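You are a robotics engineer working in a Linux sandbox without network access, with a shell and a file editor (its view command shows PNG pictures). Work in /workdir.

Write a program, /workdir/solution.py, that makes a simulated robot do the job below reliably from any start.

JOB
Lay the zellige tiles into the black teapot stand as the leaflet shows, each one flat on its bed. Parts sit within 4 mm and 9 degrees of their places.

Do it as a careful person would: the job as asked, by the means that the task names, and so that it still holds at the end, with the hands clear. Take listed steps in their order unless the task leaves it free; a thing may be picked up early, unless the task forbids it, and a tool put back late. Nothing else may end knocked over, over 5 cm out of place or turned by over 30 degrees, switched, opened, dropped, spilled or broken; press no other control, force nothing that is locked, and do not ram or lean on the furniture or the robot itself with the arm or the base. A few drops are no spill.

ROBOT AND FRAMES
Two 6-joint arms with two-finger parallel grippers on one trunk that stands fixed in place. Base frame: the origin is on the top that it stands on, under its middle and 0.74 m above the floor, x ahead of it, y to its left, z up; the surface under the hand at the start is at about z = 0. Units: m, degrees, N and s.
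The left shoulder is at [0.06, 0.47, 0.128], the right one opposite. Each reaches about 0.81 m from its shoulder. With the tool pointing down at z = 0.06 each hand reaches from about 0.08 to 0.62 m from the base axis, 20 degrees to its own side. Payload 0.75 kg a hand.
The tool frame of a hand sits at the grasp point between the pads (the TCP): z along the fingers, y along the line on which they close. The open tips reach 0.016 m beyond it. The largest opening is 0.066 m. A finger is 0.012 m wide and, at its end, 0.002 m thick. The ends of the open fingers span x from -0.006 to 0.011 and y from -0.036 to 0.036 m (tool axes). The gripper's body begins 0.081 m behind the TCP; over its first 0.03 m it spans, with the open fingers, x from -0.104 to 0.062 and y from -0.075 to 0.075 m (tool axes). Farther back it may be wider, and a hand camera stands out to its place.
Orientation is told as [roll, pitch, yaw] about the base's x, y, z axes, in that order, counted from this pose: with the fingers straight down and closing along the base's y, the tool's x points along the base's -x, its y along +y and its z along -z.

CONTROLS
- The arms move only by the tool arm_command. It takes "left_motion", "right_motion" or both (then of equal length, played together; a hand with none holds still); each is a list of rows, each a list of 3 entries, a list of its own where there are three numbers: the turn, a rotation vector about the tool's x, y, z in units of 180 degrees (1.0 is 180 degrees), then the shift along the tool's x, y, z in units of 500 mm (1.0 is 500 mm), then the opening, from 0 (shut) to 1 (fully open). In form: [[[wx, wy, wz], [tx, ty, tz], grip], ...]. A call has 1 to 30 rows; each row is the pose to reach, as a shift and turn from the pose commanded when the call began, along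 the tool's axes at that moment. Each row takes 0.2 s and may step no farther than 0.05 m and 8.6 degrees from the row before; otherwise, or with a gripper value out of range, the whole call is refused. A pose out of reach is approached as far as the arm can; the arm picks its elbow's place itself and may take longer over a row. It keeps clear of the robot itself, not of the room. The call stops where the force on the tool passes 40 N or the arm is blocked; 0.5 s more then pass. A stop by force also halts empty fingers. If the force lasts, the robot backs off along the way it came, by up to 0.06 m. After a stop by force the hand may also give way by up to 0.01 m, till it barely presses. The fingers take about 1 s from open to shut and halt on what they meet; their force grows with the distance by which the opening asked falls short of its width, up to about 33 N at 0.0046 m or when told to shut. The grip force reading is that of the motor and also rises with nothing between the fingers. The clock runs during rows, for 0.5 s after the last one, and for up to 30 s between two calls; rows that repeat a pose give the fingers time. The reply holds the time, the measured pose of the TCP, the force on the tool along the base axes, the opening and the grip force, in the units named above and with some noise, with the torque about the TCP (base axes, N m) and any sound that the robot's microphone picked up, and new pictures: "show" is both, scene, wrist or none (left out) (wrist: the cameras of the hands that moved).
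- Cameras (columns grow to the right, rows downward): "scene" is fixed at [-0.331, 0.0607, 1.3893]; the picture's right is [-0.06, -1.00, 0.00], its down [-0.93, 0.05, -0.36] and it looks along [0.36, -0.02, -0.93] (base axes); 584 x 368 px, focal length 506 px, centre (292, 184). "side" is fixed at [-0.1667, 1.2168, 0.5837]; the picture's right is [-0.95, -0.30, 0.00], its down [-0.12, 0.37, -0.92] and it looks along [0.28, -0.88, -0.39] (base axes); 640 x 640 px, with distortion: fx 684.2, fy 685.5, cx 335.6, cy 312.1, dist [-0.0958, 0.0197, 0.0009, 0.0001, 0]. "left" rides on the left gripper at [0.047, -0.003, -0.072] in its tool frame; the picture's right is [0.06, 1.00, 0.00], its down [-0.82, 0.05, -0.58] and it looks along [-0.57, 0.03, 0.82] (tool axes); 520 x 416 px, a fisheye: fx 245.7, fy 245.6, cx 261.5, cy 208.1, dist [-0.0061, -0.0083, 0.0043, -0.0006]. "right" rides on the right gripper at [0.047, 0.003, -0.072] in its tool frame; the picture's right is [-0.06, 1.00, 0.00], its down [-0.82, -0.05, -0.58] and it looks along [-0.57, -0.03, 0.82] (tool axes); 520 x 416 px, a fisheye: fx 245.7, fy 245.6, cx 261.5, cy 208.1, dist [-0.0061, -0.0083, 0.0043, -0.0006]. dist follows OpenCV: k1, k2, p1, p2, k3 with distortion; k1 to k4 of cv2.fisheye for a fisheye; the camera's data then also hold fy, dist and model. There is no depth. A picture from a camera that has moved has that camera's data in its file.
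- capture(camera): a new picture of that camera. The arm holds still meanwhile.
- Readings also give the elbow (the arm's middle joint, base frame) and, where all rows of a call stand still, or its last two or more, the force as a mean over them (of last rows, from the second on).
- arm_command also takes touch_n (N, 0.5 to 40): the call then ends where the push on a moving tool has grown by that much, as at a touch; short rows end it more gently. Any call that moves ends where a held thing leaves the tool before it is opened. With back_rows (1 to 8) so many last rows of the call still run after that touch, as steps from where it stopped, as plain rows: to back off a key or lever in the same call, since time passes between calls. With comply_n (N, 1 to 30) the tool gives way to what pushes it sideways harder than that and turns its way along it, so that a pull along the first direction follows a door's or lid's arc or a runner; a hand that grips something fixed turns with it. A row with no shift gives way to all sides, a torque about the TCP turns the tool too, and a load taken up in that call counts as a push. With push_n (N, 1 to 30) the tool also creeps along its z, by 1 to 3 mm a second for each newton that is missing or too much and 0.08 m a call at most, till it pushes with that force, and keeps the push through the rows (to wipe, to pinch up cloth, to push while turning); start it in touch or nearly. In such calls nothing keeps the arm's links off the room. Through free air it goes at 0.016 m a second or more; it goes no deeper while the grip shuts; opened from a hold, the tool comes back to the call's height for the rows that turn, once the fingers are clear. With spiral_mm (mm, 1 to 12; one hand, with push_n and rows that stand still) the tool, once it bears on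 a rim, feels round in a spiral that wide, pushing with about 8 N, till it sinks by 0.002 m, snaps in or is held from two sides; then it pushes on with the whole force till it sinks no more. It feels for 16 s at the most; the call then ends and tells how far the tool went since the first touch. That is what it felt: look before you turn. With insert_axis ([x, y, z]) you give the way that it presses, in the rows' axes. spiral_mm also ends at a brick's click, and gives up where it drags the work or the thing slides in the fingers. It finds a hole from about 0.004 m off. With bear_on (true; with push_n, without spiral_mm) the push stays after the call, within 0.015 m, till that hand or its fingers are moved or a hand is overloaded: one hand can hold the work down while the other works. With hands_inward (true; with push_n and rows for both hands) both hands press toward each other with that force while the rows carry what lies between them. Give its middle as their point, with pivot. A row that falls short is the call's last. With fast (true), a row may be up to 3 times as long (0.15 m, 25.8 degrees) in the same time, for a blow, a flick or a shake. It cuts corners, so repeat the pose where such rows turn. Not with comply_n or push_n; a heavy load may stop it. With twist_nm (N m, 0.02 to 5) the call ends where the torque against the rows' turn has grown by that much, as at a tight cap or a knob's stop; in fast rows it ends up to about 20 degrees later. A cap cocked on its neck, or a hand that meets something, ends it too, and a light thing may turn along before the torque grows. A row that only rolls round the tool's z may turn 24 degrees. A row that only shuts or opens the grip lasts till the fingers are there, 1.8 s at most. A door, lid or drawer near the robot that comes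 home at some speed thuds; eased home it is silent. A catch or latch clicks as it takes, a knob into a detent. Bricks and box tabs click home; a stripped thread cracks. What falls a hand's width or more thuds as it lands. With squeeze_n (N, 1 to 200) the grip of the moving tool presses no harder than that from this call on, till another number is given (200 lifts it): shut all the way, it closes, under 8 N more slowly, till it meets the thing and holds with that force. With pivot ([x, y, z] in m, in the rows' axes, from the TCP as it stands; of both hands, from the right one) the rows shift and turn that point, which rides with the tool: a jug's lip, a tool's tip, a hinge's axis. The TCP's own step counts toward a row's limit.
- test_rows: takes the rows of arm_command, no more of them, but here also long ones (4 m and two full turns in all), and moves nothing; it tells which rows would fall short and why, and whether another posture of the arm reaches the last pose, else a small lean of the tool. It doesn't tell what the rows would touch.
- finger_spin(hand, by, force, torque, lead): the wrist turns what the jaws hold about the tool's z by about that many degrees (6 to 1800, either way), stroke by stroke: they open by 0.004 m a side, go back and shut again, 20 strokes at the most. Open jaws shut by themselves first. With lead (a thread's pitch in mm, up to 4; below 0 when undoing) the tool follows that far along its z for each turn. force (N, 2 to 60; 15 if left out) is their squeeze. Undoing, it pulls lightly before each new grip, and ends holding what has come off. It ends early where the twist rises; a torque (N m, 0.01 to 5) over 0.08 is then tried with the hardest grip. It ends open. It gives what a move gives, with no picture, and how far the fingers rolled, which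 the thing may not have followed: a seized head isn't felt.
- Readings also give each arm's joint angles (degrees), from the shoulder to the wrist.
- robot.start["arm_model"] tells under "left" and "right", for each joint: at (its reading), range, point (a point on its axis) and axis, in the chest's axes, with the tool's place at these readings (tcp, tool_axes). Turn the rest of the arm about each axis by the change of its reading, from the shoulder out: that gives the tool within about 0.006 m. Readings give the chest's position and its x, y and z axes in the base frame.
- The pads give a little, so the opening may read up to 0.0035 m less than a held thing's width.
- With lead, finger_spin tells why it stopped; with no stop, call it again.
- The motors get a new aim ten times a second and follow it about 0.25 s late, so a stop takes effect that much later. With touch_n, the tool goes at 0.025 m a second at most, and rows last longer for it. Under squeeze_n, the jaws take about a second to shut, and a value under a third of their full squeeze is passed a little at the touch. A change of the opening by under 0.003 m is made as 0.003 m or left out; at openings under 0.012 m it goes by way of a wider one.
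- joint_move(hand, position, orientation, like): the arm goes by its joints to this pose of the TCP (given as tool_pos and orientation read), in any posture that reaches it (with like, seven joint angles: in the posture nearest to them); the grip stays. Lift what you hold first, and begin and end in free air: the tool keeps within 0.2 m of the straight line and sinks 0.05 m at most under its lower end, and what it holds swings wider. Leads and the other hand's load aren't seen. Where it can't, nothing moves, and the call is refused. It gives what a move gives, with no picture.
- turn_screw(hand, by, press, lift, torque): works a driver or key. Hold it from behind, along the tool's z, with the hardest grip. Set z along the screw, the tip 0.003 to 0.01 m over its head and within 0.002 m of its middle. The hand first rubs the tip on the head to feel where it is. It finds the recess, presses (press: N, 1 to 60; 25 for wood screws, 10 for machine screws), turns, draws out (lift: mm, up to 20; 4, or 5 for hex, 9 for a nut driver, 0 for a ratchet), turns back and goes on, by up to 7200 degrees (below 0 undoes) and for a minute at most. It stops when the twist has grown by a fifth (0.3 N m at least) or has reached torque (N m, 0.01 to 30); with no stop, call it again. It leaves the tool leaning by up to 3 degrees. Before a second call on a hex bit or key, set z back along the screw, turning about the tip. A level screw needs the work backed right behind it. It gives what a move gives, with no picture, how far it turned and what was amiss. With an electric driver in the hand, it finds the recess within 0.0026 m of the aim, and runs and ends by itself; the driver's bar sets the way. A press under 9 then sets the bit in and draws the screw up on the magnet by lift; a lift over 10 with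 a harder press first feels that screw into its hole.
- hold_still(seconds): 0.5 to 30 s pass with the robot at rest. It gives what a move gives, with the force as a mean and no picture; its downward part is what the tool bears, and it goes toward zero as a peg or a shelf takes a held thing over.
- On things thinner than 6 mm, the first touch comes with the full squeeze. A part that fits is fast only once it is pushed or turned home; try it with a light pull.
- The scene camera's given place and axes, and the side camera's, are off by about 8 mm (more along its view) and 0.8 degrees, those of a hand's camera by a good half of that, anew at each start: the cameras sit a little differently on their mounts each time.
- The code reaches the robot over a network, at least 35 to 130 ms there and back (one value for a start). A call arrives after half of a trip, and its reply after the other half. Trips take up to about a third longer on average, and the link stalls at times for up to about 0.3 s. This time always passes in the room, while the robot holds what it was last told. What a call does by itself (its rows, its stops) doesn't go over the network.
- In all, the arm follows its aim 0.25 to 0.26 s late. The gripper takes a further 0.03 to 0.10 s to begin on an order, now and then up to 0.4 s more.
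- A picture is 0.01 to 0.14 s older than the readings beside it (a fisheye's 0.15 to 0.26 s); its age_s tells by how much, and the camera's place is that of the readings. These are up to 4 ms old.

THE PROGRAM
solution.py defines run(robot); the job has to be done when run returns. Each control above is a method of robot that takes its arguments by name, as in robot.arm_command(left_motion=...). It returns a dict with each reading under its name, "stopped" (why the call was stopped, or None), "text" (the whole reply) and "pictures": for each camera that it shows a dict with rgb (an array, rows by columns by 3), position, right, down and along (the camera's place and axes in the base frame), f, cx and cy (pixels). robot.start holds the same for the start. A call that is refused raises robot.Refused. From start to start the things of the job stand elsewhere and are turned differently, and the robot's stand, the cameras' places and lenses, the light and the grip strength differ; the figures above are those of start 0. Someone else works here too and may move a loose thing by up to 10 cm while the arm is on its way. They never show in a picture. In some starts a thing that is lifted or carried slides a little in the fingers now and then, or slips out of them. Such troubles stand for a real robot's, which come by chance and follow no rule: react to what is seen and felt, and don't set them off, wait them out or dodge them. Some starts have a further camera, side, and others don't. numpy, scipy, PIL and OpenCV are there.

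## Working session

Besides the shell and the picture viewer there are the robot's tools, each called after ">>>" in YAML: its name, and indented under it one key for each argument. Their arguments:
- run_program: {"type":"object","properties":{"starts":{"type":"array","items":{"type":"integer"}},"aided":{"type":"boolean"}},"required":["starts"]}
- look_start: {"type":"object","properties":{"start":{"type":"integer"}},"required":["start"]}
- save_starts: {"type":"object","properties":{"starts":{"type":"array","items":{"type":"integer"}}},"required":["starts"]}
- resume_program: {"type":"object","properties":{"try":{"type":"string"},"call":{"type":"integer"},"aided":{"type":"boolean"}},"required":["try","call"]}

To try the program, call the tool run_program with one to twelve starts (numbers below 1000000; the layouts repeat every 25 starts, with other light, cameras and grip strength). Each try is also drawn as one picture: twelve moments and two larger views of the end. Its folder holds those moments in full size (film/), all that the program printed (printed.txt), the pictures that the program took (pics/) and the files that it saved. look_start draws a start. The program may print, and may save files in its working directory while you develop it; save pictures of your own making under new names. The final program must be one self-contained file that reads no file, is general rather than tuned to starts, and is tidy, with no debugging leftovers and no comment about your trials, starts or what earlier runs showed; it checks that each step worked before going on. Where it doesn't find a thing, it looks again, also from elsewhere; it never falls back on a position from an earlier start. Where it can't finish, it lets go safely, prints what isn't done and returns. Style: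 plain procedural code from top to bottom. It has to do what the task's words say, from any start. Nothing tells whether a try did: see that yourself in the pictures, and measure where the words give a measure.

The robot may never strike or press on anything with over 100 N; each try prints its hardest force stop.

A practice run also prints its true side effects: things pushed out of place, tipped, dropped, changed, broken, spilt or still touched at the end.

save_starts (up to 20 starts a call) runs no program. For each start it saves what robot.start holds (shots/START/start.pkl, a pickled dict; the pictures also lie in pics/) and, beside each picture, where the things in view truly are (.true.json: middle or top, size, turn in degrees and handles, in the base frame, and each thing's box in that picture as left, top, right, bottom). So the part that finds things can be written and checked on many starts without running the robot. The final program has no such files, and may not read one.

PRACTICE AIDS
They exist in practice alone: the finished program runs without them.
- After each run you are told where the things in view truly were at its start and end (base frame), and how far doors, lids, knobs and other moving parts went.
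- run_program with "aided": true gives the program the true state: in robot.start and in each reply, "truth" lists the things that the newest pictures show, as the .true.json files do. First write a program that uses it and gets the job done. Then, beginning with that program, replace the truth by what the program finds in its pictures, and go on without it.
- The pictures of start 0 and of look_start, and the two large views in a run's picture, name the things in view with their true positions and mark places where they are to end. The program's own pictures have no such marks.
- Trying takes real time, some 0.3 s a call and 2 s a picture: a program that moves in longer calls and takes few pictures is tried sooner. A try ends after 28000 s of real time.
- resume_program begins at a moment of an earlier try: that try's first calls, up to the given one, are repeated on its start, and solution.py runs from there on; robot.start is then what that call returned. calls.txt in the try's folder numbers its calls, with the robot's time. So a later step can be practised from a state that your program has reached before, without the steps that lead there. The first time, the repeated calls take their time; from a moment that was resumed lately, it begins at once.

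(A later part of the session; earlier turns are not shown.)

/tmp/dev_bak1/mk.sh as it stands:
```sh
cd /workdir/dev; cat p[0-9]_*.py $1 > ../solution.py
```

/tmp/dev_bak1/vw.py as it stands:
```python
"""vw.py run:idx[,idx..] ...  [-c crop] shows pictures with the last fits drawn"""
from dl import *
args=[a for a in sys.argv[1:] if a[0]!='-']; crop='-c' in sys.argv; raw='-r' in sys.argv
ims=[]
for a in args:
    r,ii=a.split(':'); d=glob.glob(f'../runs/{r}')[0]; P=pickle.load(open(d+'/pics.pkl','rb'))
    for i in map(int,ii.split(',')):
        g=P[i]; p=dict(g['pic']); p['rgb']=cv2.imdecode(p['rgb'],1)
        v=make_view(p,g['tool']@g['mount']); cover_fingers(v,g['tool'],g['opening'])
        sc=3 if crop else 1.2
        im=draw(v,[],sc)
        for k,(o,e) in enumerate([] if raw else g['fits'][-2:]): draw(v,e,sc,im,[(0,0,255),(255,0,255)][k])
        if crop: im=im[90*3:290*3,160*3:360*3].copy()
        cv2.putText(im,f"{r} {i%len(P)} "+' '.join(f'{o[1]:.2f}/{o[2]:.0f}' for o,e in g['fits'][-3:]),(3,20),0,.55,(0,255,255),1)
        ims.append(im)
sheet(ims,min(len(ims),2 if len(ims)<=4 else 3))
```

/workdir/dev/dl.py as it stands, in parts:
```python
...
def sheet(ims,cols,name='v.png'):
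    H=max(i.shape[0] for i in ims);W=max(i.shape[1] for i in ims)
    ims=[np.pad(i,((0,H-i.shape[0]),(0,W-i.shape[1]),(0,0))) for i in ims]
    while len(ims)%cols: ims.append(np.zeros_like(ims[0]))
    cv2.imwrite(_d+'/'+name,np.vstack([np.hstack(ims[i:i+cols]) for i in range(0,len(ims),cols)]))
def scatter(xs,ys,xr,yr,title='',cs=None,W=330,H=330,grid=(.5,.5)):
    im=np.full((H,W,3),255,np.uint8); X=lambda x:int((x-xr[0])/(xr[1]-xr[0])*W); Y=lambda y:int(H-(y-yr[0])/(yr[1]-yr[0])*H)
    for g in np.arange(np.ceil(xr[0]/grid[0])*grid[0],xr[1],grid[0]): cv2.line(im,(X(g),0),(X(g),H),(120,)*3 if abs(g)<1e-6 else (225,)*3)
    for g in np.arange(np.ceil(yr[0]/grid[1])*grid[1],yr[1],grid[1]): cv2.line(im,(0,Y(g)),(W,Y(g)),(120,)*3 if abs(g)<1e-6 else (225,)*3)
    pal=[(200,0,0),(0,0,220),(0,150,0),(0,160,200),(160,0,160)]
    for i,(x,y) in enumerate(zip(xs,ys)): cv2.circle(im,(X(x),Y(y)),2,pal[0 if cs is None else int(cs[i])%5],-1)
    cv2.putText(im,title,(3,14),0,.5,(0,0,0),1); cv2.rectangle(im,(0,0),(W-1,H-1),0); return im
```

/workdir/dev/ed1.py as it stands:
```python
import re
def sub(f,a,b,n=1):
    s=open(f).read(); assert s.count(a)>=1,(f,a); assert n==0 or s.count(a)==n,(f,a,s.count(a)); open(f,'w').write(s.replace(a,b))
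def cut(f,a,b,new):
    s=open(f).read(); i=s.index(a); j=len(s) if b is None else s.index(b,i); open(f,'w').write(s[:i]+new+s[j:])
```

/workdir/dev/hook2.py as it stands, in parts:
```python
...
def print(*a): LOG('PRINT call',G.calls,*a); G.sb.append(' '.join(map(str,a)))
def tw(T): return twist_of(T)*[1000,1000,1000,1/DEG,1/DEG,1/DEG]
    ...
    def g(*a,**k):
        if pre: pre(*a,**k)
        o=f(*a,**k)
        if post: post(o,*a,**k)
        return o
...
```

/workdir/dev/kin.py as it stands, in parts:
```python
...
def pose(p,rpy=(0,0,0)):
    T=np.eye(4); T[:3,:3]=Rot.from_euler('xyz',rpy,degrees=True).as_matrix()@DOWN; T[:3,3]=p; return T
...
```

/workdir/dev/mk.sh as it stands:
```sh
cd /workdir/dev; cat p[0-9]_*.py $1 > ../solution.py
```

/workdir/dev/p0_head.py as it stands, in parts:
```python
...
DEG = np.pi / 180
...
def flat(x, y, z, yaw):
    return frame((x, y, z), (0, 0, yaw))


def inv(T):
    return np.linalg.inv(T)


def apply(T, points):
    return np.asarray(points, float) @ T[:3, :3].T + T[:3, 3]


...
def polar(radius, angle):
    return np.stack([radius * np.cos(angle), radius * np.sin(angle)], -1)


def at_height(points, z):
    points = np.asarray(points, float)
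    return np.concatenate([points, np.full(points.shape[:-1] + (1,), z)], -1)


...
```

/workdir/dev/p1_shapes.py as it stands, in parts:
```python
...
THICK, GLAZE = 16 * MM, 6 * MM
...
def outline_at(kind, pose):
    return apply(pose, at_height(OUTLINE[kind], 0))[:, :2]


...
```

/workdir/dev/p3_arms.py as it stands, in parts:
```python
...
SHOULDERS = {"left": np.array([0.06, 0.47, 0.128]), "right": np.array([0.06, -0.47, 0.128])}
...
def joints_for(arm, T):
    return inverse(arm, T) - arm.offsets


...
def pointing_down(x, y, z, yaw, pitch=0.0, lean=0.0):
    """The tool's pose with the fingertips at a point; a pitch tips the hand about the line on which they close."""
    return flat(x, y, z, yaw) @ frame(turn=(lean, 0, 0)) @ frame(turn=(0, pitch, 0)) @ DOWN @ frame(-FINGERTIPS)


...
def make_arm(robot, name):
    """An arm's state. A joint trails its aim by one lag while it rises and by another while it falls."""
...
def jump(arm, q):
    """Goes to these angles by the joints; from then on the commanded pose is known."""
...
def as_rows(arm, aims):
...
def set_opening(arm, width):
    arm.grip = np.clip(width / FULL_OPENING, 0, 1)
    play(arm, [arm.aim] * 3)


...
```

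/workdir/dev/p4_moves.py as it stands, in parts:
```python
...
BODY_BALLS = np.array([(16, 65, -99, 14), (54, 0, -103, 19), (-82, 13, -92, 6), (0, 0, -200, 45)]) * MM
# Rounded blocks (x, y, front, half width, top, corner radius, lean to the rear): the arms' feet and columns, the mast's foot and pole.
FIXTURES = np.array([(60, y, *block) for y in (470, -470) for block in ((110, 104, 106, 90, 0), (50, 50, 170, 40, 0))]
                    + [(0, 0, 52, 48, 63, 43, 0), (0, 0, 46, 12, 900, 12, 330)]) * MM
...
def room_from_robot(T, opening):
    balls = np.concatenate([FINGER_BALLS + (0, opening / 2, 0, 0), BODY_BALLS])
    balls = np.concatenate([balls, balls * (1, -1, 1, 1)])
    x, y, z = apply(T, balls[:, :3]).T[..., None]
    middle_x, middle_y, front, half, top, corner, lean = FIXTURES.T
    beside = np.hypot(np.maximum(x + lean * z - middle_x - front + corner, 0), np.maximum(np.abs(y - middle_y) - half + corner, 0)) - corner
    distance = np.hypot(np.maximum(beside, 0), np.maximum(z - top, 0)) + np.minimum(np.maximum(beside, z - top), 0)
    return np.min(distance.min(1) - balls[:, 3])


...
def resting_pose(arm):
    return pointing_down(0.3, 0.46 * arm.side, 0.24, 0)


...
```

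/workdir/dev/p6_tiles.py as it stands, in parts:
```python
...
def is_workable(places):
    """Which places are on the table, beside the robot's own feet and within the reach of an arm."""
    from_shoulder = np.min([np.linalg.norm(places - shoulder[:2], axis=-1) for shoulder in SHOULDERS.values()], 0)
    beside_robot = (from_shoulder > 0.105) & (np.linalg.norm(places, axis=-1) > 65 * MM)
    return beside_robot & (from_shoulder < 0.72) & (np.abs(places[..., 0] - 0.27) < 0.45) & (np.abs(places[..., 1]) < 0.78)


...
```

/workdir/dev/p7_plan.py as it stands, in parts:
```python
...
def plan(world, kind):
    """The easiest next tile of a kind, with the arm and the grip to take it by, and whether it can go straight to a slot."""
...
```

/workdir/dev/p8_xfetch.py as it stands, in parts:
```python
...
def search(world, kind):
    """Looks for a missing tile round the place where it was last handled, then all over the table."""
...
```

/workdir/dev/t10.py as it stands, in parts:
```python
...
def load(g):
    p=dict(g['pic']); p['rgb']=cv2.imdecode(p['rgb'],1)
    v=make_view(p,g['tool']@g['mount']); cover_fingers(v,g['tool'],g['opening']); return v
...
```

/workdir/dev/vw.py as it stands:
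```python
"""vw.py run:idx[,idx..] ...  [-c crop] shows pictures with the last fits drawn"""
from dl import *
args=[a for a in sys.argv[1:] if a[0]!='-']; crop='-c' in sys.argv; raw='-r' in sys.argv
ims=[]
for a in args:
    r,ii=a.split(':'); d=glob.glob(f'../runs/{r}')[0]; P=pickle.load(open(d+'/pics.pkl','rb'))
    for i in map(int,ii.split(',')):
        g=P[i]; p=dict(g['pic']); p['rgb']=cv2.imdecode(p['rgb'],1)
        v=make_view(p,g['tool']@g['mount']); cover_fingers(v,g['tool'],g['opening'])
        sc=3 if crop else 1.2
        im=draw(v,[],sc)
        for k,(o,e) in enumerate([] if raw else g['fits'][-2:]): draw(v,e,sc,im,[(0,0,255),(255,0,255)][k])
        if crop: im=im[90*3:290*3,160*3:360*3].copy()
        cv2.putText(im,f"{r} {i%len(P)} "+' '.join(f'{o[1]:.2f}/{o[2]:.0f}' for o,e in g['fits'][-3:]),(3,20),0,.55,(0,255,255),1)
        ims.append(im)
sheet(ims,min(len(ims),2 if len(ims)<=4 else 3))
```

```bash
cd /workdir/runs; n=$(grep -n "call 876 Setback" 030_start114/log.txt | cut -d: -f1); sed -n "$((n-12)),\$p" 030_start114/log.txt | grep -v "SEATED\|NOTE" | cut -c1-200 | head -120
```

```text
  pic 167 call 861 t=1314 right tips [263.8  46.5  38.7] open 18.5
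   held d [-0.   0.1 -0.2 -0.1 -0.1 -0. ] 0.94 n7 tile [263.5  46.4  44.7]
   stand d [-0.2  0.1  0.  -0.   0.  -0. ] 0.55 264
    settle z 37.5 True 1 [-0.3 -0.3 -0.1 -0.5  0.2  0.2] F [-2.8, -7.1, -0.9]
    settle z 33.7 True 2 [ 0.5  0.9  0.5 -0.   0.1  0.2] F [-1.4, -7.2, 1.3]
  pic 168 call 868 t=1324 right tips [260.   44.   65.2] open 65.5
   stand d [-0.3  0.2 -0.1 -0.2 -0.4 -0.4] 0.58 360
PLAN white right cost 0.5 [ -36.4 -106.6   15.9] yaw 8 w 20 pitch 0 lean 0 direct True room 18
  pic 169 call 872 t=1333 right tips [ -36.2 -105.1   61. ] open 34.6
    settle z 24.0 True 2 [ 0.4  0.1 -0.2 -0.  -0.1 -0.3] F [-0.8, 1.1, 2.1]
  pic 170 call 876 t=1337 right tips [ -34.7 -103.6   24. ] open 34.6
PRINT call 876 Setback: the white tile could not be made out.
RECOVER right opening 0.0346
SEARCH white [-0.  -0.1]
 rescue white [ -36.4 -106.6]
PRINT call 885 Setback: the right arm has no clear way.
RECOVER right opening 0.0424
SEARCH white None
  pic 171 call 891 t=1352 right tips [ 280.6 -100.3  279.4] open 65.5
survey {'star': 0, 'blue': 0, 'green': 0, 'white': 1}
PLAN white right cost 17.2 [-51.9 -55.   15.9] yaw 178 w 51 pitch 32 lean 0 direct False room 8
  pic 172 call 894 t=1359 right tips [-51.8 -50.5  61. ] open 65.5
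 take False  65.5
PLAN white right cost 21.9 [-51.6 -54.5  15.8] yaw -1 w 51 pitch 22 lean 0 direct False room 3
  pic 173 call 898 t=1363 right tips [-52.3 -54.5  49.8] open 65.5
 take False  65.5
PLAN white right cost 24.0 [-51.1 -54.6  16. ] yaw -2 w 51 pitch 32 lean 0 direct False room -3
  pic 174 call 904 t=1374 right tips [-50.6 -52.7  57.3] open 65.5
 take False  65.5
PLAN white right cost 27.2 [-51. -54.  16.] yaw -1 w 51 pitch 32 lean 0 direct False room 7
  pic 175 call 909 t=1383 right tips [-51.2 -52.1  48.8] open 65.5
 take False  65.5
PLAN white right cost 30.2 [-51.4 -54.4  15.7] yaw -2 w 51 pitch 32 lean 0 direct False room -4
  pic 176 call 915 t=1394 right tips [-51.  -52.5  49.9] open 65.5
 take False  65.5
PLAN white right cost 31.8 [-51.2 -54.4  16. ] yaw -1 w 51 pitch 22 lean 0 direct False room 3
  pic 177 call 921 t=1405 right tips [-49.9 -54.   49.4] open 65.5
 take False  65.5
PLAN white right cost 35.9 [-51.5 -54.5  15.5] yaw -2 w 51 pitch 32 lean 0 direct False room -3
  pic 178 call 927 t=1416 right tips [-51.5 -52.   58.4] open 65.5
 take False  65.5
PLAN white right cost 37.0 [-51.  -54.1  16. ] yaw -2 w 51 pitch 32 lean 0 direct False room 7
  pic 179 call 932 t=1425 right tips [-53.1 -51.9  49.1] open 65.5
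 take False  65.5
PLAN white right cost 41.7 [-51.4 -54.6  15.6] yaw -2 w 51 pitch 22 lean 0 direct False room 3
  pic 180 call 937 t=1431 right tips [-52.  -55.2  47.9] open 65.5
 take False  65.5
PLAN white right cost 42.0 [-51.7 -54.5  15.6] yaw -2 w 51 pitch 32 lean 0 direct False room -3
  pic 181 call 943 t=1442 right tips [-53.1 -52.7  58.1] open 65.5
 take False  65.5
PLAN white right cost 46.8 [-51.2 -54.1  16. ] yaw -2 w 51 pitch 32 lean 0 direct False room 7
  pic 182 call 948 t=1452 right tips [-51.7 -50.7  50.4] open 65.5
 take False  65.5
PLAN white right cost 48.1 [-51.4 -54.6  15.6] yaw -2 w 51 pitch 32 lean 0 direct False room -3
  pic 183 call 954 t=1462 right tips [-50.5 -53.5  49.6] open 65.5
 take False  65.5
PLAN white right cost 51.6 [-51.  -54.2  16.1] yaw -1 w 51 pitch 22 lean 0 direct False room 3
  pic 184 call 960 t=1473 right tips [-50.6 -54.4  49.6] open 65.5
 take False  65.5
PLAN white right cost 54.0 [-51.6 -54.5  15.4] yaw -2 w 51 pitch 32 lean 0 direct False room -3
  pic 185 call 966 t=1484 right tips [-52.2 -51.6  56.3] open 65.5
 take False  65.5
PLAN white right cost 56.7 [-51. -54.  16.] yaw -1 w 51 pitch 32 lean 0 direct False room 7
  pic 186 call 971 t=1494 right tips [-51.3 -51.5  49.6] open 65.5
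 take False  65.5
PLAN white right cost 60.1 [-51.5 -54.5  15.5] yaw -2 w 51 pitch 32 lean 0 direct False room -3
  pic 187 call 977 t=1505 right tips [-52.1 -53.9  48.6] open 65.5
 take False  65.5
PLAN white right cost 61.7 [-51.2 -53.9  15.9] yaw -2 w 51 pitch 22 lean 0 direct False room 2
  pic 188 call 983 t=1516 right tips [-51.  -53.9  48.6] open 65.5
 take False  65.5
PLAN white right cost 66.1 [-51.4 -54.5  16.3] yaw -2 w 51 pitch 32 lean 0 direct False room -3
  pic 189 call 989 t=1527 right tips [-52.2 -51.5  59.2] open 65.5
 take False  65.5
PLAN white right cost 66.5 [-51.1 -54.2  16. ] yaw -2 w 51 pitch 32 lean 0 direct False room 7
  pic 190 call 994 t=1536 right tips [-50.8 -51.9  50.2] open 65.5
 take False  65.5
PLAN white right cost 71.4 [-51.5 -54.3  15.4] yaw -2 w 51 pitch 22 lean 0 direct False room 3
  pic 191 call 999 t=1542 right tips [-52.4 -54.3  48. ] open 65.5
 take False  65.5
PLAN white right cost 55.7 [-51.2 -54.8  15.9] yaw -1 w 51 pitch 22 lean 0 direct False room -6
PRINT call 1006 Setback: the right arm has no clear way.
RECOVER right opening 0.0655
PLAN white right cost 61.8 [-51.2 -54.8  15.9] yaw -1 w 51 pitch 22 lean 0 direct False room -6
PRINT call 1015 Setback: the right arm has no clear way.
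RECOVER right opening 0.0655
PLAN white right cost 67.8 [-51.2 -54.8  15.9] yaw -1 w 51 pitch 22 lean 0 direct False room -6
PRINT call 1023 Setback: the right arm has no clear way.
RECOVER right opening 0.0655
PLAN white right cost 73.8 [-51.2 -54.8  15.9] yaw -1 w 51 pitch 22 lean 0 direct False room -6
PRINT call 1031 Setback: the right arm has no clear way.
RECOVER right opening 0.0655
PLAN white right cost 76.1 [-51.2 -54.8  15.9] yaw -1 w 51 pitch 32 lean 0 direct False room 8
  pic 192 call 1037 t=1565 right tips [-49.1 -53.8  46.8] open 65.5
 take False  65.5
PLAN white right cost 81.0 [-51.4 -54.8  15.3] yaw -2 w 51 pitch 22 lean 0 direct False room 3
  pic 193 call 1042 t=1571 right tips [-52.1 -54.4  48.1] open 65.5
 take False  65.5
PLAN white right cost 86.0 [-51.4 -54.6  15.7] yaw -2 w 51 pitch 32 lean 0 direct False room 7
  pic 194 call 1047 t=1578 right tips [-51.3 -48.6  60.7] open 65.5
 take False  65.5
PLAN white right cost 87.5 [-51.3 -54.4  15.5] yaw -2 w 51 pitch 32 lean 0 direct False room -3
  pic 195 call 1052 t=1587 right tips [-51.5 -52.2  49. ] open 65.5
 take False  65.5
PLAN white right cost 91.3 [-51.  -53.9  16. ] yaw -2 w 51 pitch 22 lean 0 direct False room 2
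  pic 196 call 1058 t=1598 right tips [-50.9 -51.8  49.3] open 65.5
 take False  65.5
PLAN white right cost 93.4 [-51.3 -54.5  15.9] yaw -2 w 51 pitch 32 lean 0 direct False room -3
  pic 197 call 1064 t=1609 right tips [-50.2 -51.9  58.1] open 65.5
 take False  65.5
PLAN white right cost 96.0 [-50.9 -54.4  16.1] yaw -2 w 51 pitch 32 lean 0 direct False room 7
  pic 198 call 1069 t=1619 right tips [-51.6 -51.8  49.6] open 65.5
 take False  65.5
PLAN white right cost 99.4 [-51.6 -54.6  15.7] yaw -2 w 51 pitch 32 lean 0 direct False room -3
  pic 199 call 1075 t=1630 right tips [-51.7 -52.2  50.4] open 65.5
 take False  65.5
PLAN white right cost 101.0 [-51.2 -54.1  16. ] yaw -1 w 51 pitch 22 lean 0 direct False room 3
  pic 200 call 1081 t=1640 right tips [-50.7 -53.5  49.1] open 65.5
 take False  65.5
PLAN white right cost 105.3 [-51.3 -54.6  15.9] yaw -2 w 51 pitch 32 lean 0 direct False room -3
```

```bash
cd /workdir/dev; grep "NOTE" ../runs/030_start114/log.txt | sed -n '1,14p' | cut -c1-200; python vw.py -r 030_start114:169,170,171,172,173,174
```

```text
  NOTE call 881 right hand would fall short row 13, 14 (row 13: the arm would meet the robot's body; short by 0.003 m and 5.0 degrees; no clear posture reaches the last pose from here;
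  NOTE call 882 right hand would fall short row 14 (row 14: the arm would meet the robot's body; short by 0.006 m and 5.0 degrees; no clear posture reaches the last pose from here; it 
  NOTE call 883 right hand would fall short row 17 (row 17: the arm would meet the robot's body; short by 0.005 m and 0.0 degrees; no clear posture reaches the last pose from here; it 
  NOTE call 884 right hand would fall short row 18 (row 18: the arm would meet the robot's body; short by 0.007 m and 8.0 degrees; no clear posture reaches the last pose from here; it 
  NOTE call 885 right hand would fall short row 21 (row 21: the arm would meet the robot's body; short by 0.004 m and 0.0 degrees; no clear posture reaches the last pose from here; it 
  NOTE call 895 right hand would fall short row 1, 2, 3, 4, 5, 6 (row 1: the arm would meet the robot's body; short by 0.014 m and 0.0 degrees; another posture of the arm reaches the l
  NOTE call 899 right hand would fall short row 1, 2, 3, 4, 5, 6 (row 1: the arm would meet the robot's body; short by 0.017 m and 1.0 degrees; no clear posture reaches the last pose f
  NOTE call 905 right hand would fall short row 1, 2, 3, 4, 5, 6 (row 1: the arm would meet the robot's body; short by 0.013 m and 0.0 degrees; no clear posture reaches the last pose f
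  NOTE call 910 right hand would fall short row 1, 2, 3, 4, 5, 6 (row 1: the arm would meet the robot's body; short by 0.012 m and 0.0 degrees; another posture of the arm reaches the l
  NOTE call 916 right hand would fall short row 1, 2, 3, 4, 5, 6 (row 1: the arm would meet the robot's body; short by 0.012 m and 1.0 degrees; another posture of the arm reaches the l
  NOTE call 922 right hand would fall short row 1, 2, 3, 4, 5, 6 (row 1: the arm would meet the robot's body; short by 0.014 m and 0.0 degrees; no clear posture reaches the last pose f
  NOTE call 928 right hand would fall short row 1, 2, 3, 4, 5, 6 (row 1: the arm would meet the robot's body; short by 0.013 m and 1.0 degrees; no clear posture reaches the last pose f
  NOTE call 933 right hand would fall short row 1, 2, 3, 4, 5, 6 (row 1: the arm would meet the robot's body; short by 0.011 m and 0.0 degrees; another posture of the arm reaches the l
  NOTE call 938 right hand would fall short row 1, 2, 3, 4, 5, 6 (row 1: the arm would meet the robot's body; short by 0.014 m and 0.0 degrees; no clear posture reaches the last pose f
```

View /workdir/dev/v.png

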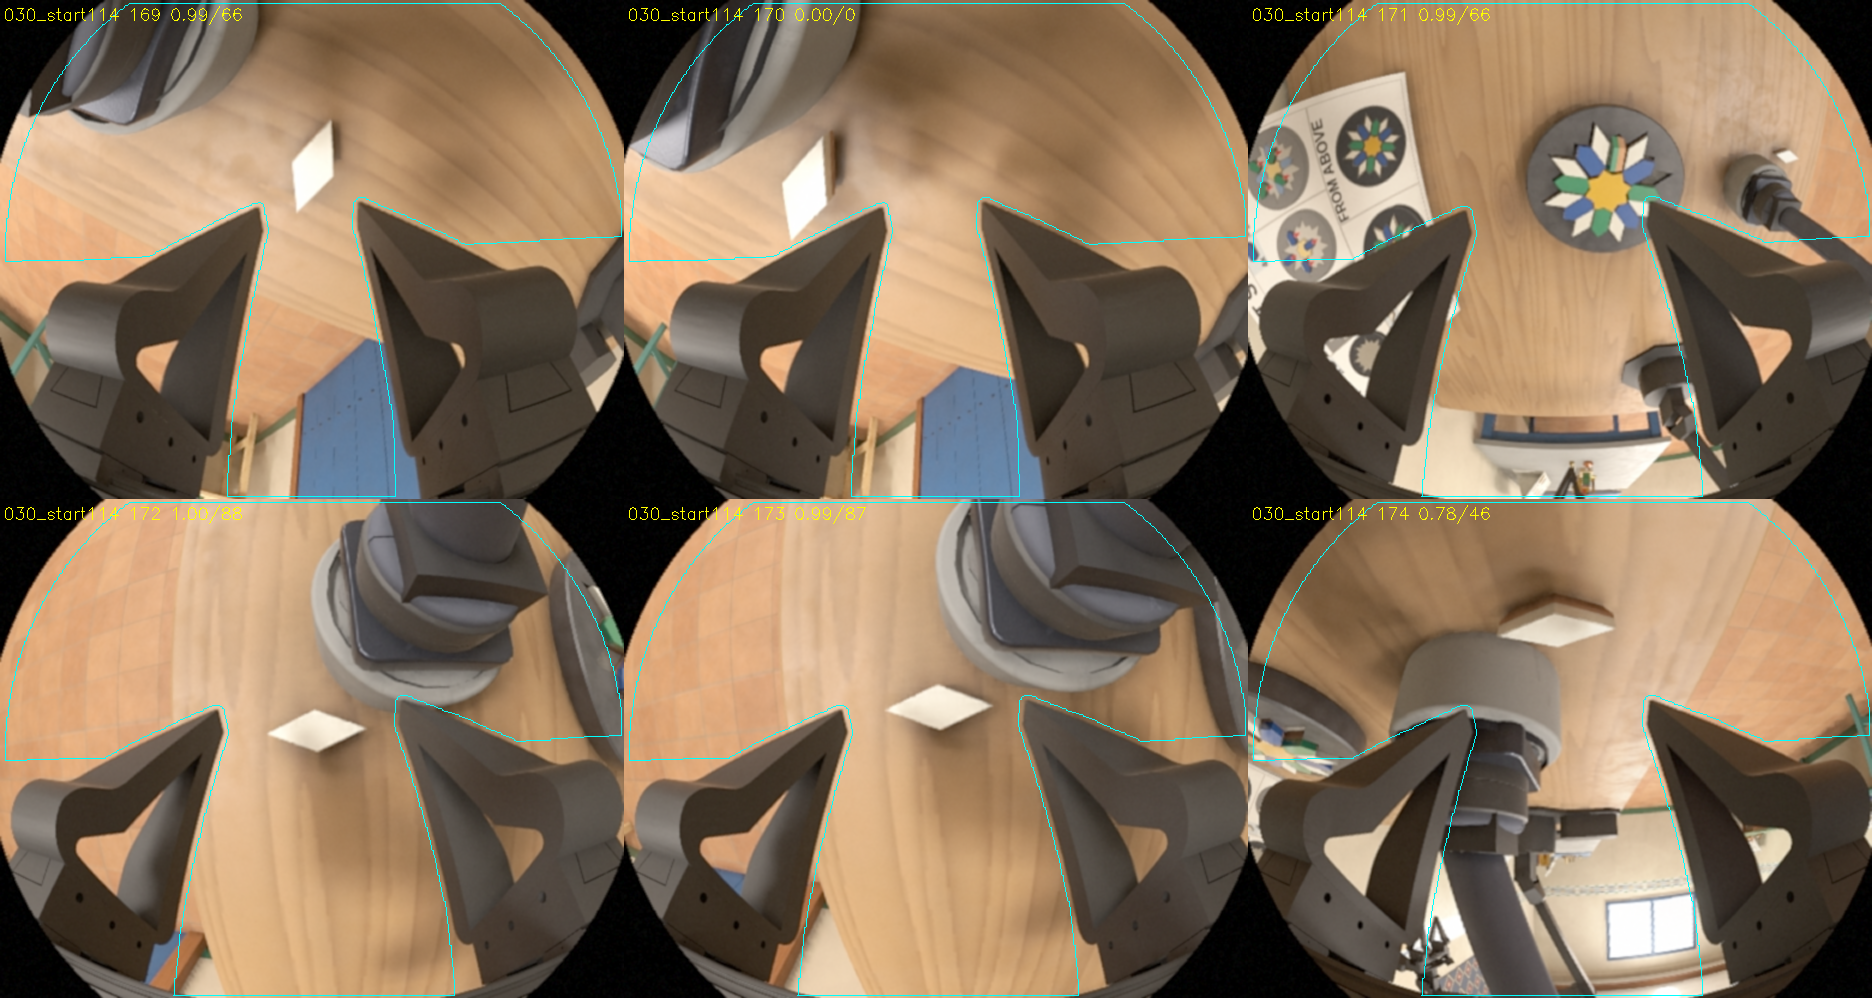

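```bash
cd /workdir/dev; grep -n "d(-4.4\|d(-3.9\|d(-4.[0-9],0" ../runs/030_start113/log.txt | grep SEATED | cut -c1-150; sed -n '/call 1151/,+3p' ../runs/030_start112/log.txt | cut -c1-250;  grep -B6 "call 1151 Setback" ../runs/030_start112/log.txt | cut -c1-330; cat > x1.py <<'EOF'

import re,builtins
def run(robot):
    arms=[make_arm(robot,n) for n in SHOULDERS]; arm=arms[1]
    jump(arms[0],joints_for(arms[0],resting_pose(arms[0])))
    out=[]
    def probe(yaw,pitch,lean,start,end,z=0.0135):
        # how far along the way from start to end the tips may go
        try: T=pointing_down(*start,z+.02,yaw*DEG,pitch*DEG,lean*DEG); 
        except Exception: return
        poses=[pointing_down(*p,z,yaw*DEG,pitch*DEG,lean*DEG) for p in np.linspace(start,end,30)]
        r=robot.test_rows(**as_rows(arm,[joints_for(arm,T) for T in poses]))
        k=[v for key,v in r.items() if 'fall short' in key]
        n=int(re.search(r'row (\d+)',k[0]).group(1))-1 if k else 30
        p=np.linspace(start,end,30)[max(n-1,0)]
        return n,p,room_from_robot(poses[max(n-1,0)],0),(k[0][-90:] if k and 'body' not in k[0] else '')
    arm.grip=0
    for yaw,pitch,lean in [(90,0,0),(90,-20,0),(90,-40,0),(-90,0,0),(-90,20,0),(-90,32,0),(0,0,0),(0,0,20),(0,0,35),(180,0,-20),(180,0,-35),(60,-40,0),(120,-40,0)]:
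        try: jump(arm,joints_for(arm,pointing_down(-.02,-.19,.06,yaw*DEG,pitch*DEG,lean*DEG)))
        except robot.Refused as e: print(yaw,pitch,lean,'refused',str(e)[:80]); continue
        set_opening(arm,0)
        line=[]
        for x in(-.11,-.08,-.05,-.025,0,.03):
            n,p,room,why=probe(yaw,pitch,lean,(x,-.125),(x,-.038))
            line.append(f'{p[1]*1000:.0f}({room*1000:.0f}){"!" if n==0 else ""}{why[:30]}')
        print(yaw,pitch,lean,' '.join(line))
EOF
sh mk.sh x1.py
```

```text
456: SEATED 1 True white 135 [-3.4  0.7 -0.3  0.1 -0.2 -1.9] 0.95 63 d(-4.4,0.5,-1d,z25,t0)
621: SEATED 3 True white 135 [-3.   0.3 -2.3 -0.1  2.3 -1.5] 0.93 155 d(-4.4,0.5,-1d,z25,t0)
  NOTE call 1151 left hand out of reach, approached as far as the arm can row 14 (row 14: the arm would meet the robot's body; short by 0.005 m and 0.0 degrees)
  PLAYFAIL q-aim [ 0.5  0.9 -0.6 -0.2 -0.4  0.5] q [-16.2 -19.6 139.5   3.1  66.7   9.2] 14 time: 1840.4 left_tool_pos: [0.1923, 0.4419, 0.0687] left_orientation: [1.6, 6.9, -26.7] left_force:
PRINT call 1151 Setback: the left arm did not get there: out of reach.
RECOVER left opening 0.0344
  pic 232 call 1147 t=1831 right tips [356.2  36.7  59.8] open 65.4
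   stand d [ 0.1  0.1  0.3  0.1 -0.2 -0.4] 0.53 313
 SEATED 1 True white 315 [-0.5 -2.  -0.  -0.   0.  -0.8] 0.95 63 d(-0.4,0.2,0d,z25,t0)
PLAN white left cost 13.3 [177.7 444.4  15.9] yaw 131 w 20 pitch 10 lean 0 direct True room -5
  NOTE call 1151 left hand out of reach, approached as far as the arm can row 14 (row 14: the arm would meet the robot's body; short by 0.005 m and 0.0 degrees)
  PLAYFAIL q-aim [ 0.5  0.9 -0.6 -0.2 -0.4  0.5] q [-16.2 -19.6 139.5   3.1  66.7   9.2] 14 time: 1840.4 left_tool_pos: [0.1923, 0.4419, 0.0687] left_orientation: [1.6, 6.9, -26.7] left_force:
PRINT call 1151 Setback: the left arm did not get there: out of reach.
```

>>> run_program:
  starts: [114]
  aided: true

```text
start 114: the program ran to its end; ended at 57 s after 105 calls; force stops 0; side effects: none; picture: runs/031_start114/film.png
truly, at the start (base frame, m): teapot stand middle [0.228, -0.001, 0.013], turned -168.0 degrees; star tile middle [0.033, -0.322, 0.008], turned -24.0 degrees; petal tile middle [0.323, 0.193, 0.008], turned 138.0 degrees; diamond tile middle [0.333, 0.373, 0.008], turned -94.0 degrees; diamond tile middle [0.396, -0.02, 0.008], turned -91.0 degrees; petal tile middle [0.475, 0.414, 0.008], turned -44.0 degrees; diamond tile middle [0.208, -0.178, 0.008], turned 102.0 degrees; diamond tile middle [0.364, -0.199, 0.008], turned -86.0 degrees; diamond tile middle [0.194, 0.299, 0.008], turned 128.0 degrees; petal tile middle [0.15, -0.216, 0.008], turned 177.0 degrees; diamond tile middle [0.207, 0.188, 0.008], turned 19.0 degrees; petal tile middle [0.255, 0.614, 0.008], turned -37.0 degrees; diamond tile middle [0.052, 0.085, 0.008], turned -57.0 degrees; diamond tile middle [-0.035, -0.106, 0.008], turned 9.0 degrees;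 petal tile middle [0.284, -0.357, 0.008], turned -59.0 degrees; petal tile middle [0.243, -0.259, 0.008], turned 70.0 degrees
truly, at the end (base frame, m): teapot stand middle [0.228, -0.001, 0.013], turned -168.0 degrees; star tile middle [0.033, -0.322, 0.008], turned -24.0 degrees; petal tile middle [0.323, 0.193, 0.008], turned 138.0 degrees; diamond tile middle [0.333, 0.373, 0.008], turned -94.0 degrees; diamond tile middle [0.396, -0.02, 0.008], turned -91.0 degrees; petal tile middle [0.475, 0.414, 0.008], turned -44.0 degrees; diamond tile middle [0.208, -0.178, 0.008], turned 102.0 degrees; diamond tile middle [0.364, -0.199, 0.008], turned -86.0 degrees; diamond tile middle [0.194, 0.299, 0.008], turned 128.0 degrees; petal tile middle [0.15, -0.216, 0.008], turned 177.0 degrees; diamond tile middle [0.207, 0.188, 0.008], turned 19.0 degrees; petal tile middle [0.255, 0.614, 0.008], turned -37.0 degrees; diamond tile middle [0.052, 0.085, 0.008], turned -57.0 degrees; diamond tile middle [-0.035, -0.106, 0.008], turned 9.0 degrees; petal tile middle [0.284, -0.357, 0.008], turned -59.0 degrees; petal tile middle [0.243, -0.259, 0.008], turned 70.0 degrees
90 0 0 -38(-28) -47(-19) -125(22)! -125(22)! -125(22)! -110(16)
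90 -20 0 -38(-21) -38(-21) -83(22) -83(22) -80(19) -56(1)
90 -40 0 -38(-13) -38(-13) -38(-13) -47(-4) -53(2) -47(-0)
-90 0 0 -38(-23) -38(-23) -53(-29) -74(-8) -77(-3) -62(2)
-90 20 0 -38(-12) -38(-12) -38(-12) -53(3) -56(6) -50(1)
-90 32 0 -38(-5) -38(-5) -38(-5) -47(4) -53(10) -47(5)
0 0 0 -41(-24) -41(-24) -89(-2) -95(4) -95(4) -92(11)
0 0 20 -38(-16) -38(-16) -50(-4) -59(5) -56(2) -53(1)
0 0 35 -125(77)!lder); short by 0.031 m and 1. -125(77)!lder); short by 0.013 m and 1. -38(-10) -47(-1) -50(2) -44(1)
180 0 -20 -38(-16) -38(-16) -38(-16) -59(5) -59(5) -53(2)
180 0 -35 -38(-10) -38(-10) -38(-10) -47(-1) -50(2) -47(1)
60 -40 0 -38(-15) -38(-15) -38(-15) -47(-6) -56(3) -50(-0)
120 -40 0 -38(-15) -38(-15) -41(-12) -53(0) -53(0) -44(-2)
```

```bash
cd /workdir/dev; cat > e.py <<'EOF'
from ed1 import *
sub('p4_moves.py','''    middle_x, middle_y, front, half, top, corner, lean = FIXTURES.T
    beside = np.hypot(np.maximum(x + lean * z - middle_x - front + corner, 0), np.maximum(np.abs(y - middle_y) - half + corner, 0)) - corner
''','''    middle_x, middle_y, half_x, half_y, top, corner, lean = FIXTURES.T
    beyond = np.abs(x + lean * z - middle_x) - half_x, np.abs(y - middle_y) - half_y
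    beside = np.hypot(*np.maximum(beyond + corner, 0)) - corner
''')
sub('p4_moves.py','''beyond = np.abs(x + lean * z - middle_x) - half_x, np.abs(y - middle_y) - half_y''','''beyond = np.array([np.abs(x + lean * z - middle_x) - half_x, np.abs(y - middle_y) - half_y])''')
sub('p4_moves.py','''# Rounded blocks (x, y, front, half width, top, corner radius, lean to the rear): the arms' feet and columns, the mast's foot and pole.''','''# Rounded blocks (x, y, half length, half width, top, corner radius, lean to the rear): arms' feet and columns, mast's foot and pole.''')
EOF
python e.py; cat > t34.py <<'EOF'
from dl import *
P=pickle.load(open('../runs/029_start100/pics.pkl','rb')); g=P[-1]
def mkarm(n):
    a=SimpleNamespace(name=n,shoulder=SHOULDERS[n],side=np.sign(SHOULDERS[n][1]),offsets=np.zeros(6),load=None); a.q=joints_for(a,resting_pose(a)); return a
w=SimpleNamespace(arms=[mkarm(n) for n in SHOULDERS],stand=g['stand'],leaflet=g['leaflet'],laid={},loose=[],failed=[])
# start positions of all layouts seen
import re,json
pts=[]
for f in sorted(glob.glob('../shots/*/pics/*scene*.true.json')):
    for t in json.load(open(f)) if isinstance(json.load(open(f)),list) else json.load(open(f))['things']:
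        if 'tile' in t['name']: pts.append(t['centre'][:2])
pts=np.unique(np.round(pts,3),axis=0); print(len(pts),pts.min(0),pts.max(0),tw(w.leaflet) if 0 else w.leaflet[:3,3])
rng=np.random.default_rng(int(sys.argv[1])); R=[]
while len(R)<int(sys.argv[2]):
    p=pts[rng.integers(len(pts))]+polar(rng.uniform(.03,.1),rng.random()*6.28); kind=rng.choice(['white','blue','star'],p=[.47,.47,.06]); pose=flat(*p,THICK,rng.random()*6.28)
    o=outline_at(kind,pose)
    if np.linalg.norm(o,axis=1).min()<.047 or np.linalg.norm(o-w.stand[:2,3],axis=1).min()<.109 or np.min([np.linalg.norm(o-s[:2],axis=1).min() for s in SHOULDERS.values()])<.09: continue
    l=apply(inv(w.leaflet),at_height(o,0))
    if np.any((l[:,0]>-.005)&(np.abs(l[:,1])<.215)): continue
    w.loose=[SimpleNamespace(kind=kind,pose=pose)]; j=plan(w,kind)
    R.append((*p,-1 if j is None else j.cost,0 if j is None else room_from_robot(pose@j.in_tile,min(j.width+.015,.066))*1000,is_workable(p)))
pickle.dump(np.array(R),open(f'o{sys.argv[1]}.pkl','wb'))
EOF
ls ../shots | head -3; ls ../shots/1 ../shots/1/pics | head -20; export OMP_NUM_THREADS=1; timeout 500 python t34.py 1 900 & timeout 500 python t34.py 2 900; wait; cat > t35.py <<'EOF'
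from dl import *
R=np.concatenate([pickle.load(open(f'o{k}.pkl','rb')) for k in(1,2)])
c=np.where(R[:,4]==0,4,np.where(R[:,2]<0,1,np.where(R[:,3]<3,3,np.where(R[:,2]>15,2,0)))); print(np.bincount(c))
o=np.argsort(c>0); sheet([scatter(-R[o,1],R[o,0],(-.8,.8),(-.2,.75),'red none, orange tight, green costly, purple unworkable',c[o],1600,950,(.1,.1))],1)
EOF
python t35.py
```

```text
0
1
10
../shots/1:
pics
start.pkl

../shots/1/pics:
000_left.json
000_left.png
000_left.true.json
000_right.json
000_right.png
000_right.true.json
000_scene.json
000_scene.png
000_scene.true.json
000_side.json
000_side.png
000_side.true.json
300 [-0.04 -0.6 ] [0.57 0.64] [ 0.52 -0.03  0.  ]
300 [-0.04 -0.6 ] [0.57 0.64] [ 0.52 -0.03  0.  ]
[1748    2    9   38    3]
```

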